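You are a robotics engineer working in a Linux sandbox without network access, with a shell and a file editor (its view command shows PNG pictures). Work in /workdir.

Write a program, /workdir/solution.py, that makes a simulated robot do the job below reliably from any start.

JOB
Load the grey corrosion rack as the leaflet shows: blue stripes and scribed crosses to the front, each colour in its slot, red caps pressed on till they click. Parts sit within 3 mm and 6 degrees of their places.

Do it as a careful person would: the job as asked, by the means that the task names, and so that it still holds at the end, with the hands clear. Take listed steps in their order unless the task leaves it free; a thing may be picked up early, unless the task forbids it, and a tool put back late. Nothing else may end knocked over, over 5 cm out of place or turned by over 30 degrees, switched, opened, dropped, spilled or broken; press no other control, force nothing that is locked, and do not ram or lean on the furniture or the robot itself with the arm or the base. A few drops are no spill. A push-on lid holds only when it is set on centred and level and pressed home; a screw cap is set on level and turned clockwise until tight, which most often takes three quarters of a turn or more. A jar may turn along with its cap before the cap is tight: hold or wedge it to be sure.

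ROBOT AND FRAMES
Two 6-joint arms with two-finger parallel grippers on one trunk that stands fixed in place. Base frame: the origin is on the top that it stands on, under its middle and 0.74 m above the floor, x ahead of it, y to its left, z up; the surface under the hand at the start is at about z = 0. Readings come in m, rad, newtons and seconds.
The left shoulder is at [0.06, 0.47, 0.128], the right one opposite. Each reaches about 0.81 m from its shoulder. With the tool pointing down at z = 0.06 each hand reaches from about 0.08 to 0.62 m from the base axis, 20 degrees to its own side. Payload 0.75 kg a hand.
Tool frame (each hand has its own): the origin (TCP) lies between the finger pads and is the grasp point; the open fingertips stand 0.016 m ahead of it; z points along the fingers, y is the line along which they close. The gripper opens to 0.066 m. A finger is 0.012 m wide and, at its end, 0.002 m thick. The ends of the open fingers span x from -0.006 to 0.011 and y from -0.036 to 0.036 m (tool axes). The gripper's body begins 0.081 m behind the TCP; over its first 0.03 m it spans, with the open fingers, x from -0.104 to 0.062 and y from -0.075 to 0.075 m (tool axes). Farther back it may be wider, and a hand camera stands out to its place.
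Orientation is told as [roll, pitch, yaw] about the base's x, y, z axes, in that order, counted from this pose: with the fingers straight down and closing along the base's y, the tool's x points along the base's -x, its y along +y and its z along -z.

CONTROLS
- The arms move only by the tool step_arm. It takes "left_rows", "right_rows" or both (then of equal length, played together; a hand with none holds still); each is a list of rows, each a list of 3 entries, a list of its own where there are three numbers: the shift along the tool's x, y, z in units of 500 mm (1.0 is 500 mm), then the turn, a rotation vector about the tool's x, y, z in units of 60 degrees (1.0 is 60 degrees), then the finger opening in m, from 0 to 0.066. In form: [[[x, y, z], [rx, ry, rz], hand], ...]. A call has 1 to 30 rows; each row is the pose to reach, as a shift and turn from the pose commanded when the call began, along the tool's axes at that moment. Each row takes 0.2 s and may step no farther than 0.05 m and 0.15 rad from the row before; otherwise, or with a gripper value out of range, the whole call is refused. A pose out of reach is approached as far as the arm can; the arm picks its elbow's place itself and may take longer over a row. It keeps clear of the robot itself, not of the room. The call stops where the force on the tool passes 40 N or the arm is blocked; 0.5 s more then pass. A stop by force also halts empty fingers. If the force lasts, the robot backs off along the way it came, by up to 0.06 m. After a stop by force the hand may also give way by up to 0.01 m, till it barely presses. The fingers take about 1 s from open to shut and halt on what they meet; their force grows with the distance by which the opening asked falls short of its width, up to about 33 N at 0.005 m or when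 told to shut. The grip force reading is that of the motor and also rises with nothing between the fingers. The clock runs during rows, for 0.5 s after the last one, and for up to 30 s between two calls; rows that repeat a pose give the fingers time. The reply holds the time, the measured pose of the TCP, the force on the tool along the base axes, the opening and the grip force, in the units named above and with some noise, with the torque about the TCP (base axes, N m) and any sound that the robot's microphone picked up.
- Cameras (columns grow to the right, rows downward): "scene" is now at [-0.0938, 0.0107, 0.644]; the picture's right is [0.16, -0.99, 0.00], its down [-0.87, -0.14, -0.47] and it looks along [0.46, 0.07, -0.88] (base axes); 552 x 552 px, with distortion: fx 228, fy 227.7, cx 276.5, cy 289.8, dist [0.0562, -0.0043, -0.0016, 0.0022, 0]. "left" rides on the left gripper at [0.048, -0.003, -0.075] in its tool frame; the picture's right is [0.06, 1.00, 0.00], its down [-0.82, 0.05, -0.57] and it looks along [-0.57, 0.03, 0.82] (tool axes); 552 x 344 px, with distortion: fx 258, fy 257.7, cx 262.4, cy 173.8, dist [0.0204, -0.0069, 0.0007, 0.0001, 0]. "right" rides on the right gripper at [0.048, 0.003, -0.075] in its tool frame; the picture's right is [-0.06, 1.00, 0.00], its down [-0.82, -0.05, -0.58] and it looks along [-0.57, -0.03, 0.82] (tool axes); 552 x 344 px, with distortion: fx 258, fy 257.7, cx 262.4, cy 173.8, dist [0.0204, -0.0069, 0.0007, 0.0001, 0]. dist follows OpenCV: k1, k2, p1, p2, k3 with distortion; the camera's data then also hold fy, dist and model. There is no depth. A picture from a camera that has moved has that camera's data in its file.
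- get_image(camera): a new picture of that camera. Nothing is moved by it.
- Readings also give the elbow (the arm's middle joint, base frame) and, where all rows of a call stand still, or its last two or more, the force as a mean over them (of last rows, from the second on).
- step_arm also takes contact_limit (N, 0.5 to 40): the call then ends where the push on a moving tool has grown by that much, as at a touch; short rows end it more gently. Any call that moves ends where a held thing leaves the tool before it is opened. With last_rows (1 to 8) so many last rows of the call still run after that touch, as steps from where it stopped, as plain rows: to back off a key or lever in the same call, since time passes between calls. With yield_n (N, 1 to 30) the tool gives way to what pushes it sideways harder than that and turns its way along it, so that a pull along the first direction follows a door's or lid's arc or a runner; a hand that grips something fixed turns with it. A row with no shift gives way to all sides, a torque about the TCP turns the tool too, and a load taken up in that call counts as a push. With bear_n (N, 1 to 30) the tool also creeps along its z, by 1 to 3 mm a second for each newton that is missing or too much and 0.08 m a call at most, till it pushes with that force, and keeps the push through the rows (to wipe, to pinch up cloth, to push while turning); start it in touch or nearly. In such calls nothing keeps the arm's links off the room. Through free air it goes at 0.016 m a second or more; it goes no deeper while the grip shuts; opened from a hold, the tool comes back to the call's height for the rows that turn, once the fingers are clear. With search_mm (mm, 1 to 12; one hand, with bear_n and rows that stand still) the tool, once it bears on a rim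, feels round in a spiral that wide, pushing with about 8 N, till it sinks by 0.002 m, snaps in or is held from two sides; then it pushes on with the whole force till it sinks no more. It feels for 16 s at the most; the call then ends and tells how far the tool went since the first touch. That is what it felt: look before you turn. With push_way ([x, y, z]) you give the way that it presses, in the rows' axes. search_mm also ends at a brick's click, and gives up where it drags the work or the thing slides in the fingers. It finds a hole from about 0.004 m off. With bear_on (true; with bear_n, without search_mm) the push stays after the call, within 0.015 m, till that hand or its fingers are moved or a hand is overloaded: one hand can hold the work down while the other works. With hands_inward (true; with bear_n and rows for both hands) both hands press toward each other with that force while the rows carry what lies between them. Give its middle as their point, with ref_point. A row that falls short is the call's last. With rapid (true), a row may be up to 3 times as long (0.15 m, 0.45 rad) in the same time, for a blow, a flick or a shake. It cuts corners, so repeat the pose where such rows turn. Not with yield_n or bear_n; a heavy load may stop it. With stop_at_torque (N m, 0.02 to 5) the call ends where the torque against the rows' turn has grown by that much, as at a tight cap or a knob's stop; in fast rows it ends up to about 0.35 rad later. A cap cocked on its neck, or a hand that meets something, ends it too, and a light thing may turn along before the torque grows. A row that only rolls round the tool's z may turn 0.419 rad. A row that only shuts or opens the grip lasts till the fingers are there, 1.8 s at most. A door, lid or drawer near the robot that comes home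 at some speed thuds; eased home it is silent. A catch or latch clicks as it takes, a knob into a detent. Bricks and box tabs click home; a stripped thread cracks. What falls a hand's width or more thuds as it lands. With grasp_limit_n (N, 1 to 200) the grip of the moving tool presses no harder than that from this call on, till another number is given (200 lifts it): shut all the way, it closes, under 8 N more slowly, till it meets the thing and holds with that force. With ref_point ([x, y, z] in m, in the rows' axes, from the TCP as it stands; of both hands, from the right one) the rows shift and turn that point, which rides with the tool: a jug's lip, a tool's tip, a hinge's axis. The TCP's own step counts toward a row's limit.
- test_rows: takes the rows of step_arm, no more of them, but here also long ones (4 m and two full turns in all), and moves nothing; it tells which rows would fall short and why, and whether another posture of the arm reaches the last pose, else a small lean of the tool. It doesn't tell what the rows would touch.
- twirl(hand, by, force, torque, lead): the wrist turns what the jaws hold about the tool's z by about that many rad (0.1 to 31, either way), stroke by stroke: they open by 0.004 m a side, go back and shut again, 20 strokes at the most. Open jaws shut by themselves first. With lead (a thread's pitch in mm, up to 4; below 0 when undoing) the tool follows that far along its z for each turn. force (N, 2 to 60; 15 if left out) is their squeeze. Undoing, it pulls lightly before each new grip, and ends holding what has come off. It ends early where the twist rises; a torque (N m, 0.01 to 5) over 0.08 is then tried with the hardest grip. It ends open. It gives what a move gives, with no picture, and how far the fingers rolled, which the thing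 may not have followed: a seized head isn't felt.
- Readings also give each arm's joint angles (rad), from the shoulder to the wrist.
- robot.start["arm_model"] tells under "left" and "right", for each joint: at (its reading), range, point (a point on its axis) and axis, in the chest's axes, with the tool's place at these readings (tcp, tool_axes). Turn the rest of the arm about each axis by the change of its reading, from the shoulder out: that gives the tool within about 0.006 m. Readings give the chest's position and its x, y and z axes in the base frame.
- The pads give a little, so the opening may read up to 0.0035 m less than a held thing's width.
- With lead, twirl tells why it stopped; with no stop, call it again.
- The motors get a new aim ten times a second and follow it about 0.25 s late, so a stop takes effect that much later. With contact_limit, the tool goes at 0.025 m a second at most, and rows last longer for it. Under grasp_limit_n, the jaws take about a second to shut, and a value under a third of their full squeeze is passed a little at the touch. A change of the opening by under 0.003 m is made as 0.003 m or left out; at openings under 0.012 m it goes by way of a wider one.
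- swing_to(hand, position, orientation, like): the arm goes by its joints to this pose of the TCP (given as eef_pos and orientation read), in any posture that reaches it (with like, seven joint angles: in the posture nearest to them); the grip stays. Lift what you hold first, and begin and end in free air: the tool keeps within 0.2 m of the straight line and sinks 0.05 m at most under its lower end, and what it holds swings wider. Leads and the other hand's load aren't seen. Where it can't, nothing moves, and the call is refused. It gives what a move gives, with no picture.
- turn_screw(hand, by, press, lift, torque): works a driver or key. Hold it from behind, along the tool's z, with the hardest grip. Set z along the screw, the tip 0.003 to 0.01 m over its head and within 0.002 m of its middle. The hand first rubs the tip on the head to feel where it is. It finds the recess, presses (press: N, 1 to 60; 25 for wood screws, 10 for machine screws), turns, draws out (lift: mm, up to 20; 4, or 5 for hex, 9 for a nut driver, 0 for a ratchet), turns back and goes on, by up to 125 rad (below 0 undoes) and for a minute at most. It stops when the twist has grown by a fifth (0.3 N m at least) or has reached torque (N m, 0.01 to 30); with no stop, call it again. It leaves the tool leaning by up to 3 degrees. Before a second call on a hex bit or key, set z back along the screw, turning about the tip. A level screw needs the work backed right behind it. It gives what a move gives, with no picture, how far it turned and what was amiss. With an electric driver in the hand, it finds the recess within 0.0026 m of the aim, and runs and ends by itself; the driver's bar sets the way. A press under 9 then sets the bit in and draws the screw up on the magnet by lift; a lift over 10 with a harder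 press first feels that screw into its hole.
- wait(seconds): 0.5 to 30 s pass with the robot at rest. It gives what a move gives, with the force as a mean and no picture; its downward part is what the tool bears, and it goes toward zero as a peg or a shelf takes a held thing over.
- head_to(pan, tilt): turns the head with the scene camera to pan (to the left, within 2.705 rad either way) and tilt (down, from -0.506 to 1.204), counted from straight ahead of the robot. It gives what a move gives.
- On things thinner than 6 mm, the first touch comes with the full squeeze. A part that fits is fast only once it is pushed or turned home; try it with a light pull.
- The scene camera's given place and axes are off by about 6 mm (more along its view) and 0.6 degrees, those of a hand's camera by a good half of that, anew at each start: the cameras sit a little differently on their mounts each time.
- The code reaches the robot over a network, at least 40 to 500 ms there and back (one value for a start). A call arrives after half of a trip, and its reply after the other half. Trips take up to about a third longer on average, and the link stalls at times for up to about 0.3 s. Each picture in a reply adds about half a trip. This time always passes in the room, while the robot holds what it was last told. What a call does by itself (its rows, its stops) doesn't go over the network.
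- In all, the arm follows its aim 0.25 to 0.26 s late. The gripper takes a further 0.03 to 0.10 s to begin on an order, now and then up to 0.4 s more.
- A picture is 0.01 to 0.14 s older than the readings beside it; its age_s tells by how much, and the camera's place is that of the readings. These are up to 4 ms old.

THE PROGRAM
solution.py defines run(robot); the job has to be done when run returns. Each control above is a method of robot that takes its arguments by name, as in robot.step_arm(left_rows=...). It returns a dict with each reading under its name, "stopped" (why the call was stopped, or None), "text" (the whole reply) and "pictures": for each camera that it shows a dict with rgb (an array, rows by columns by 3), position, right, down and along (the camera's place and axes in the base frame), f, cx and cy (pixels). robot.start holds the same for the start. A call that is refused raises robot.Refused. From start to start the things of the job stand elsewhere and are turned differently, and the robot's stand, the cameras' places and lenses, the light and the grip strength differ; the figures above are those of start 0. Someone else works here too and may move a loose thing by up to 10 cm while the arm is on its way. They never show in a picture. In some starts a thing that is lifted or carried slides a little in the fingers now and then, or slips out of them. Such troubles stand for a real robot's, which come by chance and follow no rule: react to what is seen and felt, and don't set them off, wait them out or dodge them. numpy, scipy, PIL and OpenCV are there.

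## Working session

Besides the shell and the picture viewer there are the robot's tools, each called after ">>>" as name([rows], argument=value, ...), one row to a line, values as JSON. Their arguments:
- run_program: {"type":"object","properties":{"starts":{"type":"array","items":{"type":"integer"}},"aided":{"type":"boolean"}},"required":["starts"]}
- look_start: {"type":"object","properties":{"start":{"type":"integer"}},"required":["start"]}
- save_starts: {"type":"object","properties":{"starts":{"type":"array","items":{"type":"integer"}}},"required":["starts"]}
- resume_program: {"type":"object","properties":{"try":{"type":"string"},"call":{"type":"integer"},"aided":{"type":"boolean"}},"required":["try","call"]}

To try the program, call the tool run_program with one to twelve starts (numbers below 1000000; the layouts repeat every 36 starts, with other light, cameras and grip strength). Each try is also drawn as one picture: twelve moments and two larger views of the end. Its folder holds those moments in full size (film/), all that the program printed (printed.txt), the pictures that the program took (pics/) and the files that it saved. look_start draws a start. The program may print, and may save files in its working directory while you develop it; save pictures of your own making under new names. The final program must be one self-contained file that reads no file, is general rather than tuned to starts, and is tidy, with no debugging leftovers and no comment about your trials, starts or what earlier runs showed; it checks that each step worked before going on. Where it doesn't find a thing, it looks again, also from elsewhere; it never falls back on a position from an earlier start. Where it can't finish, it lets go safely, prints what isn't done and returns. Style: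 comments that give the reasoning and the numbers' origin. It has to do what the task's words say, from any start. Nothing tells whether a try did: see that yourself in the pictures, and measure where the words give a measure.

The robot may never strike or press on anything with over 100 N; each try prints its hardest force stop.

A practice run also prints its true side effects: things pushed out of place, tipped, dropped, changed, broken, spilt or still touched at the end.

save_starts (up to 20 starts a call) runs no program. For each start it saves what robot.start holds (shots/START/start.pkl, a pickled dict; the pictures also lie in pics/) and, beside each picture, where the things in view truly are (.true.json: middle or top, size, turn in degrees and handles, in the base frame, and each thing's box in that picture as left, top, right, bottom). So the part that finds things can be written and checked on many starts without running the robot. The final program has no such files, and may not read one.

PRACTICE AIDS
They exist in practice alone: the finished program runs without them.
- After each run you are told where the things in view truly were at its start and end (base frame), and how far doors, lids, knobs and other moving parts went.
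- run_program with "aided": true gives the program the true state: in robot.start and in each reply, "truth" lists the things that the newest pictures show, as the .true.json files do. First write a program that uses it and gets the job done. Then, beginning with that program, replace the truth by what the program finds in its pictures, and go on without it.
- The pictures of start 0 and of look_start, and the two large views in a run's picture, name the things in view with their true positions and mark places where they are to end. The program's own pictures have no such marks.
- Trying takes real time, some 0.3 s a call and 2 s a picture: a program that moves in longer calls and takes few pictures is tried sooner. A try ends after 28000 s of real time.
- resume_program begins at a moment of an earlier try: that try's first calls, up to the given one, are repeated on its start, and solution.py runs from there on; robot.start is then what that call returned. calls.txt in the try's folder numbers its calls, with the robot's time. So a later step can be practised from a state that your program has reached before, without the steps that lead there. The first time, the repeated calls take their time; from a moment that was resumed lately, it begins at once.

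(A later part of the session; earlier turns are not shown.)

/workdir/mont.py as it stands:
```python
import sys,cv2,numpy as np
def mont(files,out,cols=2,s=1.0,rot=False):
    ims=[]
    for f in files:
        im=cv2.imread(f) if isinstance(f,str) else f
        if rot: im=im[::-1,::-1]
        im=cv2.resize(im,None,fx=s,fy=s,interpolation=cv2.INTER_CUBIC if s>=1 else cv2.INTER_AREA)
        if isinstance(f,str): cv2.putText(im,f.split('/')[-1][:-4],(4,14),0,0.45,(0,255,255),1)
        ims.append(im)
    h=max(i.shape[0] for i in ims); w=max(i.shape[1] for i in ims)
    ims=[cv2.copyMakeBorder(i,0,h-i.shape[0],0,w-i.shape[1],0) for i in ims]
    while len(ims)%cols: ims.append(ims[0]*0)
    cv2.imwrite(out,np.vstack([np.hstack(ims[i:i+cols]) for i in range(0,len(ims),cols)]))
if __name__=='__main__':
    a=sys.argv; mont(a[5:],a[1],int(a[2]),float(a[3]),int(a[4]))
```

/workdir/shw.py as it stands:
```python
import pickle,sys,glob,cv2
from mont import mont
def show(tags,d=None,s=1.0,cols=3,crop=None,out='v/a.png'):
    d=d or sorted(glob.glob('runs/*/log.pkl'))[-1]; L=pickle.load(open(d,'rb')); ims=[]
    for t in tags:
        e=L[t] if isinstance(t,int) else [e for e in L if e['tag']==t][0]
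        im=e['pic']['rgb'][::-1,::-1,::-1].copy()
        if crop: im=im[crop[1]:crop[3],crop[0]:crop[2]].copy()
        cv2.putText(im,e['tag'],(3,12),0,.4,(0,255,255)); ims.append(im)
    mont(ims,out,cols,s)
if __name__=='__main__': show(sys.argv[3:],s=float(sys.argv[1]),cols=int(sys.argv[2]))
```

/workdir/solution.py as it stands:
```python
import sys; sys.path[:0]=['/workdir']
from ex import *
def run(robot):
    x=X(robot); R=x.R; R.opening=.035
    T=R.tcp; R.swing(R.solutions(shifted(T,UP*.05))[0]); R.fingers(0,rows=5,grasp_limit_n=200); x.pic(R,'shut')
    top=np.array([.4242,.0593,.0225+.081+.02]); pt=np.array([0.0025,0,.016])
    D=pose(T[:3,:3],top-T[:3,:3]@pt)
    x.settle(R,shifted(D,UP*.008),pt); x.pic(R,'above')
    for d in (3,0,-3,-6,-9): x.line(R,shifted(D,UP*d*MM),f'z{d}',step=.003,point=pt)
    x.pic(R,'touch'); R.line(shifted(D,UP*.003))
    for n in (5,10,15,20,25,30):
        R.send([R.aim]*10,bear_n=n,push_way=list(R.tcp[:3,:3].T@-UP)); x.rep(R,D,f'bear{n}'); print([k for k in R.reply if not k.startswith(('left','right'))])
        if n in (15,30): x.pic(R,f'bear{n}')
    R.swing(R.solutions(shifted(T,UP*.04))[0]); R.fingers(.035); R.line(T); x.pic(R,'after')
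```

View /workdir/start0/pics/000_scene.png

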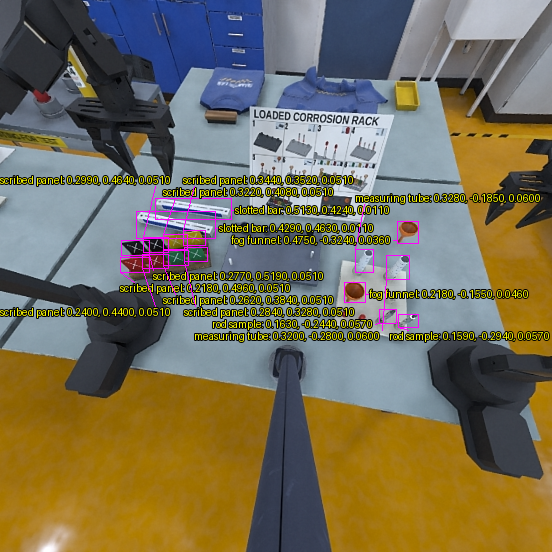

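```bash
cd /workdir && python -c "
import pickle
L=pickle.load(open('runs/013_start0/log.pkl','rb'))
print([(i,e['tag'],e['hand'][0]) for i,e in enumerate(L)])
" && cat runs/013_start0/solution.py && cat runs/013_start0/printed.txt | cut -c1-150 | head -60
```

```text
[(0, 'rodat', 'r'), (1, 'rodheld', 'r'), (2, 'rodhover', 'r'), (3, 'capat', 'r'), (4, 'capheld', 'r'), (5, 'caphover', 'r'), (6, 'capon', 'r'), (7, 'capfree', 'r'), (8, 'tubeat', 'r'), (9, 'tubeheld', 'r'), (10, 'tubehover', 'r'), (11, 'funat', 'r'), (12, 'funheld', 'r'), (13, 'funhover', 'r'), (14, 'funfree', 'r'), (15, 'barat', 'l'), (16, 'barheld', 'l'), (17, 'barhover', 'l'), (18, 'barfree', 'l'), (19, 'panat', 'l'), (20, 'panheld', 'l'), (21, 'panhover', 'l'), (22, 'panin', 'l'), (23, 'panloose', 'l'), (24, 'panfree', 'l'), (25, 'end', 'l')]
import sys; sys.path[:0]=['/workdir']
from ex import *
def run(robot):
    x=X(robot); R=x.R; L=x.L
    x.swing(L,tool_pose((.25,.55,.28)))
    def hover(a,rel,S,h,tag):
        D=S@inv(rel); a.swing(a.solutions(shifted(D,UP*(h+.04)))[0]); x.settle(a,shifted(D,UP*h),rel[:3,3]); x.pic(a,tag+'hover'); return D
    print('ROD'); O=at(.1523,-.2934,.01); rel=x.pick(R,O,tool_pose(O[:3,3]+UP*.07,1.0,.5),.012,20,.12,'rod')
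    D=hover(R,rel,at(.4242,.0593,.0225),.03,'rod'); x.line(R,shifted(D,UP*.002),'in',step=.004); R.fingers(.03); R.line(shifted(D,UP*.06))
    print('CAP'); O=at(.1606,-.1931,.01); rel=x.pick(R,O,tool_pose(O[:3,3]+UP*.017,1.0,.5),.015,20,.15,'cap')
    D=hover(R,rel,at(.4242,.0593,.0225+.094),.005,'cap')
    for d in (4,8,12,16,20,25,30,36): x.line(R,shifted(D,-UP*d*MM),f'on{d}',step=.003)
    x.pic(R,'capon'); R.line(R.tcp); R.fingers(.035); x.pic(R,'capfree'); R.line(shifted(D,UP*.06))
    print('TUBE'); O=at(.3136,-.2796,.01); rel=x.pick(R,O,tool_pose(O[:3,3]+UP*.085,.9,.3),.024,20,.1,'tube')
    D=hover(R,rel,at(.4242,-.0177,.0225),.032,'tube')
    for dx,dy in ((1.5,0),(-1.5,0),(0,1.5),(0,-1.5),(2.5,0),(-2.5,0),(0,2.5),(0,-2.5)):
        E=shifted(D,(dx*MM,dy*MM,0)); R.line(shifted(E,UP*.036)); x.settle(R,shifted(E,UP*.032),rel[:3,3]); x.line(R,shifted(E,UP*.018),f'in{dx},{dy}',step=.003)
    E=shifted(D,(3*MM,1*MM,0)); R.line(shifted(E,UP*.036)); x.settle(R,shifted(E,UP*.029),rel[:3,3])
    R.send([R.aim]*10,bear_n=5,search_mm=5,push_way=list(R.tcp[:3,:3].T@-UP)); x.rep(R,D,'search'); print([l for l in R.reply['text'].split('\n') if not l.startswith(('left_','right_'))])
    R.fingers(.045); x.rep(R,D,'open'); x.line(R,shifted(D,UP*.06))
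    print('FUNNEL'); O=at(.4684,-.3242,0); rel=x.pick(R,O,tool_pose(O[:3,3]+UP*.067,.5,.35),.054,10,.14,'fun')
    D=hover(R,rel,at(.4242,-.0177,.1225),.005,'fun')
    for d in (30,35,38,41,44): x.line(R,shifted(D,-UP*d*MM),f'in{d}',step=.004)
    R.line(R.tcp); R.fingers(.066); x.pic(R,'funfree'); R.line(shifted(D,UP*.02)); x.swing(R,tool_pose((.25,-.55,.28)))
    print('BAR'); O=at(.4227,.4634,0,-.091); rel=x.pick(L,O,tool_pose(O[:3,3]+UP*.02,-.091-np.pi/2,0),.032,30,.13,'bar')
    D=hover(L,rel,at(.3484,.0943,.0225),.034,'bar')
    for d in (20,10,0,-5): x.line(L,shifted(D,UP*d*MM),f'in{d}',step=.004)
    L.line(L.tcp); L.fingers(.05); x.pic(L,'barfree'); L.line(shifted(D,UP*.12),step=.03)
    print('PANEL'); O=at(.3157,.408,.013,22*DEG); rel=x.pick(L,O,tool_pose(O[:3,3]+UP*.067,22*DEG-np.pi/2,0),.002,20,.1,'pan')
    D=hover(L,rel,at(.3484+.0022,.0943+.09,.0445),.005,'pan')
    for d in (3,6,9,12,15): x.line(L,shifted(D,-UP*d*MM),f'in{d}',step=.003)
    x.pic(L,'panin'); L.line(L.tcp); L.fingers(.012); x.pic(L,'panloose'); L.fingers(.04); x.pic(L,'panfree'); L.line(shifted(D,UP*.06)); x.pic(L,'end')
swing      t=2.1 err [ 0.41  0.73 -0.58] [ 0.14 -0.79 -1.67] F [5.3 1.6 4.5] gap 66.0 sq 0.1 
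ROD
settle0    t=12.8 err [-0.4  -0.42 -0.83] [-3.51 -1.63  4.17] F [-1.   0.6  0.3] gap 32.0 sq 0.1 
shut       t=16.6 err [-0.02 -0.56 -0.59] [-1.2  -1.34 -0.92] F [0.1 2.5 1.6] gap 11.5 sq 19.3 
settle2    t=32.0 err [-0.04  0.43  1.02] [ 0.75 -0.05  3.5 ] F [5.3 7.6 1.3] gap 11.5 sq 19.3 
in         t=36.6 err [ 0.47 -0.25 -1.23] [-1.14 -1.21  1.23] F [10.1 14.8  3.9] gap 11.5 sq 19.5 
CAP
settle4    t=61.3 err [1.11 6.8  9.5 ] [ 24.57 -15.64  36.85] F [-0.8  0.3 13.4] gap 34.5 sq 0.0 
shut       t=65.4 err [2.35 6.5  9.67] [ 26.28 -17.11  20.47] F [ 3.  -0.6 10.8] gap 13.0 sq 17.7 
settle1    t=79.2 err [ 0.35 -0.12 -0.54] [-1.51 -2.3  -1.09] F [-1.7 -3.6 -1.3] gap 13.0 sq 18.2 
on4        t=82.3 err [-0.31  0.25  1.13] [-1.35  1.55  3.16] F [-7.1 -9.6 -3.9] gap 13.0 sq 17.5 
on8        t=84.5 err [0.51 0.01 1.77] [-0.95  0.19 -2.82] F [-5.3 -8.5 -3.4] gap 13.0 sq 17.8 
on12       t=86.6 err [0.58 0.25 1.52] [-0.24 -0.21 -3.24] F [3.9 5.6 0.6] gap 13.0 sq 18.5 
on16       t=88.8 err [0.13 0.63 3.91] [ 0.04 -2.    4.97] F [-4.8 -6.8 -1.7] gap 13.0 sq 18.0 
on20       t=91.2 err [1.23 0.78 8.07] [ 8.4  -8.17 -4.64] F [ -6.2 -10.8  -0.7] gap 13.0 sq 18.0 
on25       t=94.3 err [ 1.81  3.02 10.08] [ 20.18 -14.41   2.09] F [-0.8 -0.2  3.9] gap 10.5 sq 18.0 
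on30       t=97.5 err [ 2.04  3.29 14.77] [ 29.38 -21.32   0.68] F [ 8.  12.   9.7] gap 10.5 sq 17.9 
on36       t=101.7 err [ 3.02  4.05 19.2 ] [ 35.05 -24.91  -0.66] F [ 5.5  8.1 10.1] gap 10.0 sq 19.0 
TUBE
settle0    t=121.7 err [ 0.04  0.18 -0.57] [-2.6   0.14 -2.15] F [ 1.   0.9 -1.4] gap 44.0 sq 0.0 
shut       t=125.4 err [ 0.09 -0.05 -0.33] [-2.34 -0.29 -2.49] F [0.3 0.4 0.1] gap 23.0 sq 18.3 
settle2    t=140.0 err [ 0.32  0.04 -0.07] [ 0.64 -0.97  3.29] F [-1.6 -2.  -2.5] gap 23.0 sq 17.7 
settle2    t=148.0 err [ 0.13 -0.1  -0.6 ] [-2.18 -1.46 -0.91] F [4.4 5.9 0.9] gap 23.0 sq 18.1 
in1.5,0    t=151.2 err [-0.95  1.16  1.47] [ 1.61 -4.5   0.87] F [-0.2 -0.5 -2.2] gap 23.0 sq 17.6 
settle3    t=160.9 err [-0.03  0.14 -1.19] [0.42 2.4  0.31] F [-2.5 -2.2 -2.2] gap 23.0 sq 18.1 
in-1.5,0   t=163.8 err [ 0.82 -0.36  1.54] [ 3.07 -0.11 -0.78] F [ 1.9  2.  -0.5] gap 23.0 sq 17.7 
settle4    t=174.9 err [-0.77 -0.5   1.73] [-1.06  2.83  0.61] F [-6.8 -9.3 -3.6] gap 23.0 sq 18.0 
in0,1.5    t=178.1 err [ 0.26 -0.59 -0.77] [-2.33  1.17 -0.06] F [-2.6 -4.9 -3.8] gap 23.0 sq 17.9 
settle0    t=182.2 err [-0.28 -0.4   1.71] [ 0.25 -0.42  1.6 ] F [-7.  -8.8 -3.6] gap 23.0 sq 18.3 
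in0,-1.5   t=185.4 err [-0.91  0.45  0.03] [-0.64  0.71  3.62] F [-5.5 -5.5 -5. ] gap 23.0 sq 18.2 
settle4    t=197.1 err [ 0.38 -0.29 -0.2 ] [-0.82 -2.61  2.39] F [-3.8 -5.  -2. ] gap 23.0 sq 18.3 
in2.5,0    t=200.2 err [ 1.09  1.58 10.07] [ 13.97 -12.34   2.06] F [1.4 2.1 8.3] gap 23.0 sq 17.9 
settle0    t=204.1 err [-0.15 -0.1   0.81] [-1.01  2.04  2.07] F [-7.6 -9.2 -3.8] gap 23.0 sq 17.8 
in-2.5,0   t=207.1 err [2.2 2.7 9.7] [ 19.31 -14.38   1.27] F [3.6 4.8 6.2] gap 23.0 sq 18.1 
settle1    t=212.5 err [-0.12  0.47  1.7 ] [-2.86 -1.15 -2.13] F [-2.6 -3.2 -2.1] gap 23.0 sq 18.2 
in0,2.5    t=215.7 err [1.95 2.48 8.92] [ 15.   -15.15   3.04] F [-1.5 -3.   1.1] gap 23.0 sq 17.6 
settle1    t=221.3 err [ 0.62 -0.21 -0.33] [0.33 1.79 3.63] F [3.9 4.8 1.5] gap 23.0 sq 18.4 
in0,-2.5   t=224.3 err [1.58 1.62 9.51] [ 19.65 -14.51   3.84] F [-1.1 -1.1  3.8] gap 23.0 sq 18.0 
settle3    t=233.6 err [ 0.15 -0.    0.92] [-2.67 -1.68  1.  ] F [-0.8 -0.9 -1.4] gap 23.0 sq 17.5 
search     t=251.7 err [ 4.28  1.66 24.85] [ 35.83 -20.29  16.52] F [ 6.1 13.  10.8] gap 23.0 sq 17.9 
['clock: 251.7', "right joints allow a turn about the tool's z of: [2.967, -2.967]", 'the right tool went since the first touch: [-0.0003, -0.0015, -0
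open       t=253.6 err [ 14.06 -12.68  16.37] [ 16.61 -10.19  -4.31] F [-1.  -1.2  1.4] gap 45.0 sq 0.1 
line       t=256.4 err [ 10.47 -13.46 -24.2 ] [-3.83  0.52 -2.11] F [6.7 8.9 1.5] gap 45.0 sq 0.1 
FUNNEL
settle0    t=266.8 err [-0.37 -0.45 -0.92] [-1.77  3.91 -5.97] F [-2.5 -0.5 -1.8] gap 66.0 sq 0.1 
shut       t=271.0 err [ 0.12 -0.17 -0.21] [-2.99  0.54  1.95] F [ 1.2  0.4 -0.7] gap 51.5 sq 9.3 
settle4    t=289.3 err [-0.89 -0.67  0.5 ] [-0.87  1.36  0.15] F [-5.4 -9.7 -5. ] gap 51.5 sq 9.4 
in30       t=294.3 err [ 0.2   0.61 -1.08] [ 0.15 -0.43  3.58] F [3.8 5.6 0.4] gap 51.5 sq 9.5 
in35       t=296.3 err [-0.21 -0.29  1.03] [-4.63  1.76  3.55] F [-5.1 -6.8 -3.9] gap 51.5 sq 9.2 
in38       t=298.3 err [-0.05  0.12  1.25] [-2.51  0.84  3.62] F [ 0.  -0.8 -2.1] gap 51.5 sq 9.5 
in41       t=300.3 err [-0.54  0.14  0.99] [-3.3   1.81  4.56] F [-3.4 -4.1 -3.3] gap 51.5 sq 9.0 
in44       t=302.3 err [-0.31  0.4   1.98] [-0.8   1.05  3.35] F [-5.5 -7.6 -2.8] gap 51.5 sq 10.0 
swing      t=312.5 err [0.39 0.01 0.16] [ 0.24 -4.16  1.1 ] F [ 5.1 -1.6  3.5] gap 66.0 sq 0.1 
BAR
settle0    t=322.8 err [ 0.16 -0.13 -0.46] [-1.05  2.45  2.71] F [-1.1 -0.3  0.3] gap 52.0 sq 0.0 
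shut       t=326.1 err [ 0.23  0.35 -0.46] [0.31 2.28 4.5 ] F [-0.6 -0.7  0.5] gap 31.8 sq 33.0 
settle4    t=344.2 err [-0.06  0.53 -2.62] [ 2.6   2.85 -4.61] F [ 0.3 -0.3 -3.7] gap 31.8 sq 33.2 
in20       t=347.3 err [-0.92  1.69 -3.28] [ 8.8   5.07 -5.38] F [-2.5  4.2 -4.1] gap 31.8 sq 33.0 
in10       t=349.5 err [-0.3   0.36 -2.43] [0.7  3.6  0.13] F [ 0.9 -0.6 -3.4] gap 31.8 sq 32.7 
in0        t=351.7 err [-0.07  0.97 -0.06] [3.98 1.22 0.66] F [ 1.2 -2.2  1. ] gap 31.8 sq 32.8 
```

```bash
cd /workdir && python shw.py 0.8 3 rodat rodheld rodhover capat caphover tubehover funat funhover barat barhover panat panhover; sed -n 60,90p runs/013_start0/printed.txt | cut -c1-140
```

```text
in0        t=351.7 err [-0.07  0.97 -0.06] [3.98 1.22 0.66] F [ 1.2 -2.2  1. ] gap 31.8 sq 32.8 
in-5       t=353.7 err [0.53 0.16 4.99] [-1.11 -2.47  1.06] F [-3.4  4.3  3.4] gap 31.8 sq 32.6 
PANEL
settle0    t=371.2 err [ 0.37 -0.11 -0.5 ] [ 2.1  -0.09  0.66] F [-0.4 -1.1 -2.1] gap 21.7 sq 0.1 
shut       t=374.7 err [ 0.36 -0.49 -0.43] [-0.43 -0.27 -2.77] F [ 4.8 -1.9  2.2] gap 1.0 sq 33.0 
settle1    t=386.7 err [ 0.36  0.36 -0.6 ] [ 0.71 -0.13 -4.86] F [ 4.2 -2.8 -0.6] gap 1.0 sq 33.1 
in3        t=389.8 err [-0.33 -0.26 -0.32] [0.29 1.25 3.17] F [ 1.4 -2.1 -1.9] gap 1.0 sq 32.8 
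in6        t=391.7 err [-0.67 -0.1   0.32] [-1.32 -0.64  4.08] F [-1.8  0.5 -1.7] gap 1.0 sq 32.8 
in9        t=393.7 err [-0.61 -0.16  3.1 ] [-1.24 -0.57  4.09] F [-4.4  3.3 -1.7] gap 1.0 sq 32.7 
in12       t=395.9 err [0.24 0.01 5.61] [-5.58 -5.63  6.03] F [ 0.1 -0.2  8.1] gap 1.3 sq 20.1 
in15       t=398.6 err [ 1.65 -0.05  7.75] [-10.32 -12.37   7.41] F [-5.7  5.1  5.9] gap 1.5 sq 22.0 Traceback (most recent call last):
  File "/workdir/shw.py", line 11, in <module>
    if __name__=='__main__': show(sys.argv[3:],s=float(sys.argv[1]),cols=int(sys.argv[2]))
                             ~~~~^^^^^^^^^^^^^^^^^^^^^^^^^^^^^^^^^^^^^^^^^^^^^^^^^^^^^^^^^
  File "/workdir/shw.py", line 6, in show
    e=L[t] if isinstance(t,int) else [e for e in L if e['tag']==t][0]
                                     ~~~~~~~~~~~~~~~~~~~~~~~~~~~~~^^^
IndexError: list index out of range
```

View /workdir/v/a.png

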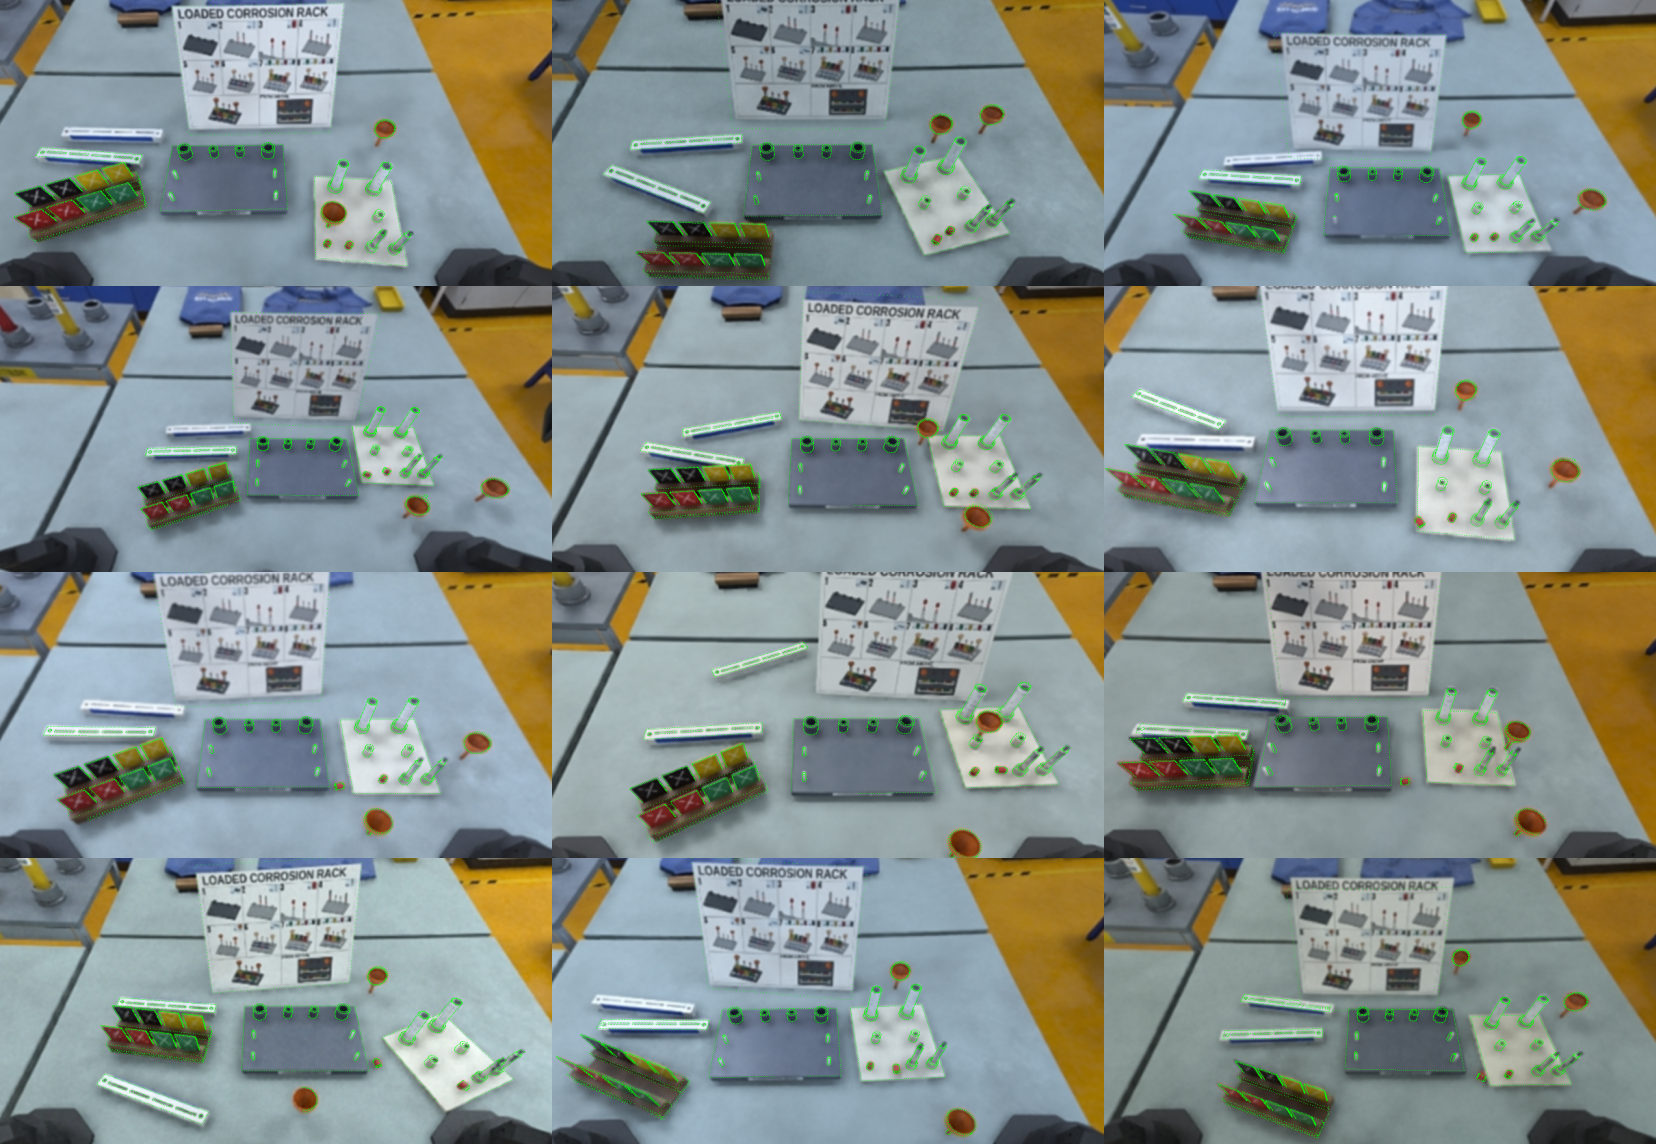

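```bash
cd /workdir && python -c "
from shw import show
show('rodat rodheld rodhover capat caphover tubehover funat funhover barat barhover panat panhover'.split(),'runs/013_start0/log.pkl',.8,3)"
```

```text
(no output)
```

View /workdir/v/a.png

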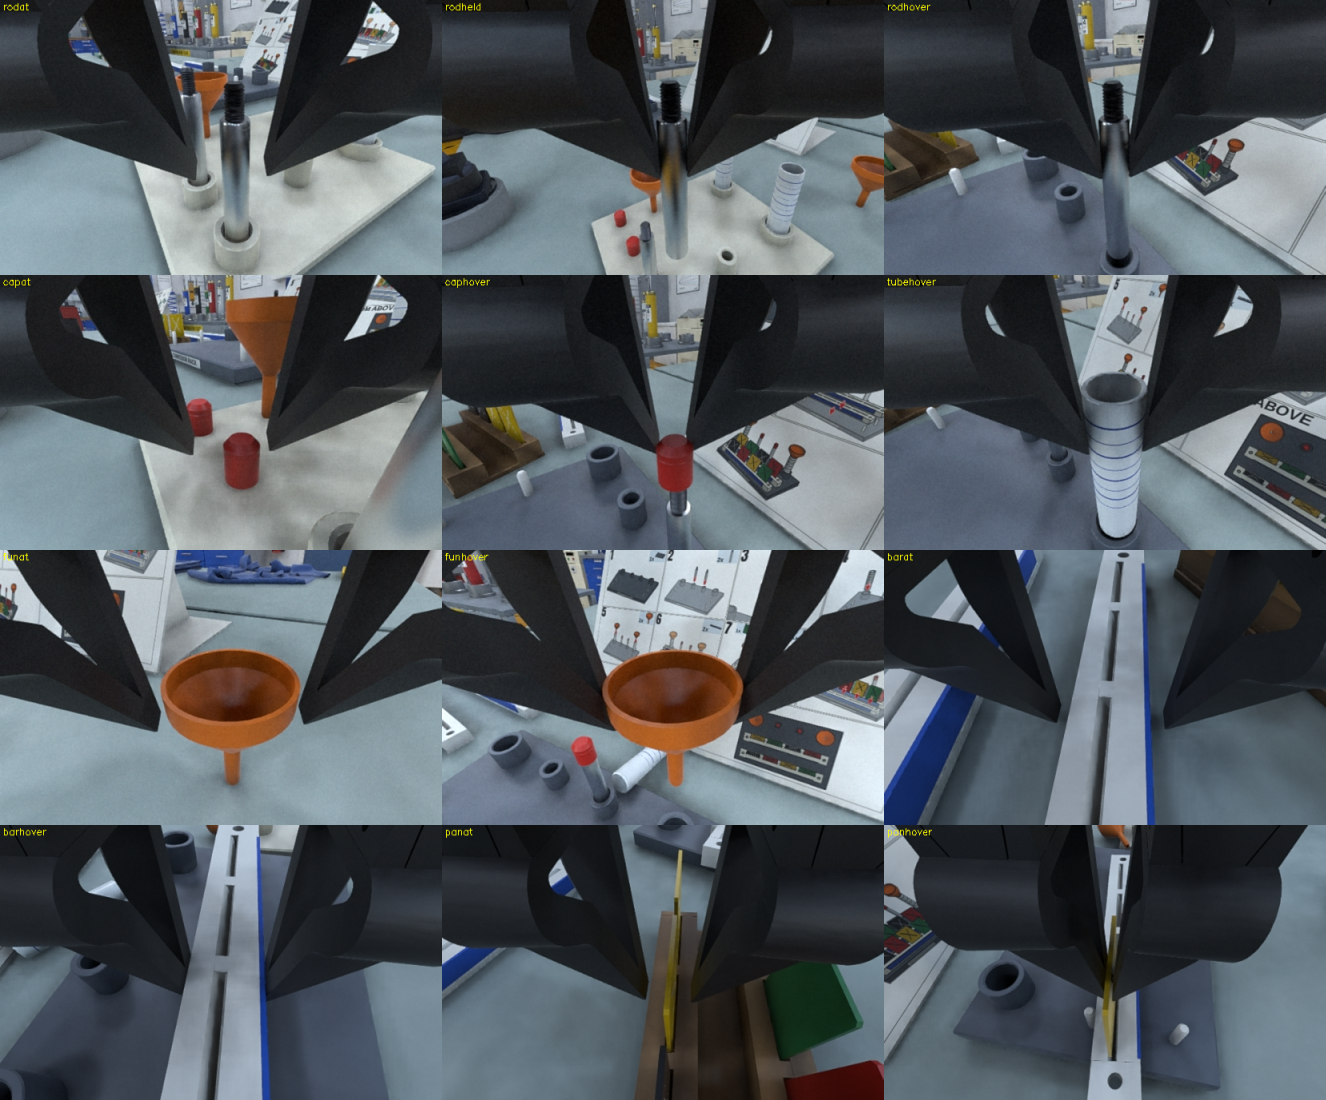

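```bash
cd /workdir && for d in runs/008_start{0,1,2,3,4,5,6,7,8,9,10,11}; do stat -c '%y %n' $d/solution.py $d/scene.pkl $d/film.png | cut -c12-21,36- | tr '\n' ' '; echo; done; stat -c '%y %n' runs/013_start0/{solution.py,log.pkl,film.png} | cut -c12-21,36-; wc -l runs/013_start0/calls.txt; head -5 runs/013_start0/calls.txt | cut -c1-200; cat runs/008_start0/solution.py; nproc; free -g | head -2
```

```text
04:02:45.2 runs/008_start0/solution.py 04:02:52.0 runs/008_start0/scene.pkl 00:00:00.0 runs/008_start0/film.png 
04:02:57.6 runs/008_start1/solution.py 04:03:04.8 runs/008_start1/scene.pkl 00:00:00.0 runs/008_start1/film.png 
04:02:57.2 runs/008_start2/solution.py 04:03:04.8 runs/008_start2/scene.pkl 00:00:00.0 runs/008_start2/film.png 
04:03:10.8 runs/008_start3/solution.py 04:03:18.0 runs/008_start3/scene.pkl 00:00:00.0 runs/008_start3/film.png 
04:03:09.5 runs/008_start4/solution.py 04:03:16.6 runs/008_start4/scene.pkl 00:00:00.0 runs/008_start4/film.png 
04:02:44.8 runs/008_start5/solution.py 04:02:51.7 runs/008_start5/scene.pkl 00:00:00.0 runs/008_start5/film.png 
04:02:58.3 runs/008_start6/solution.py 04:03:04.9 runs/008_start6/scene.pkl 00:00:00.0 runs/008_start6/film.png 
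04:02:45.2 runs/008_start7/solution.py 04:02:51.7 runs/008_start7/scene.pkl 00:00:00.0 runs/008_start7/film.png 
04:03:10.6 runs/008_start8/solution.py 04:03:16.9 runs/008_start8/scene.pkl 00:00:00.0 runs/008_start8/film.png 
04:03:11.7 runs/008_start9/solution.py 04:03:18.0 runs/008_start9/scene.pkl 00:00:00.0 runs/008_start9/film.png 
04:02:43.0 runs/008_start10/solution.py 04:02:48.2 runs/008_start10/scene.pkl 00:00:00.0 runs/008_start10/film.png 
04:02:55.5 runs/008_start11/solution.py 04:03:03.2 runs/008_start11/scene.pkl 00:00:00.0 runs/008_start11/film.png 
04:26:19.1 runs/013_start0/solution.py
04:33:52.4 runs/013_start0/log.pkl
00:00:00.0 runs/013_start0/film.png
185 runs/013_start0/calls.txt
1 2.1 s swing_to
2 4.7 s swing_to
3 6.6 s step_arm
4 10.2 s step_arm
5 12.8 s step_arm
import pickle
def run(robot):
    robot.swing_to(hand='left',position=[.25,.55,.28],orientation=[0,0,0])
    robot.swing_to(hand='right',position=[.25,-.55,.28],orientation=[0,0,0])
    robot.head_to(pan=0,tilt=1.0)
    robot.wait(seconds=.5)
    r=robot.get_image(camera='scene')
    pickle.dump(r,open('scene.pkl','wb'))
2
               total        used        free      shared  buff/cache   available
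Mem:               3           0           3           0           0           3
```

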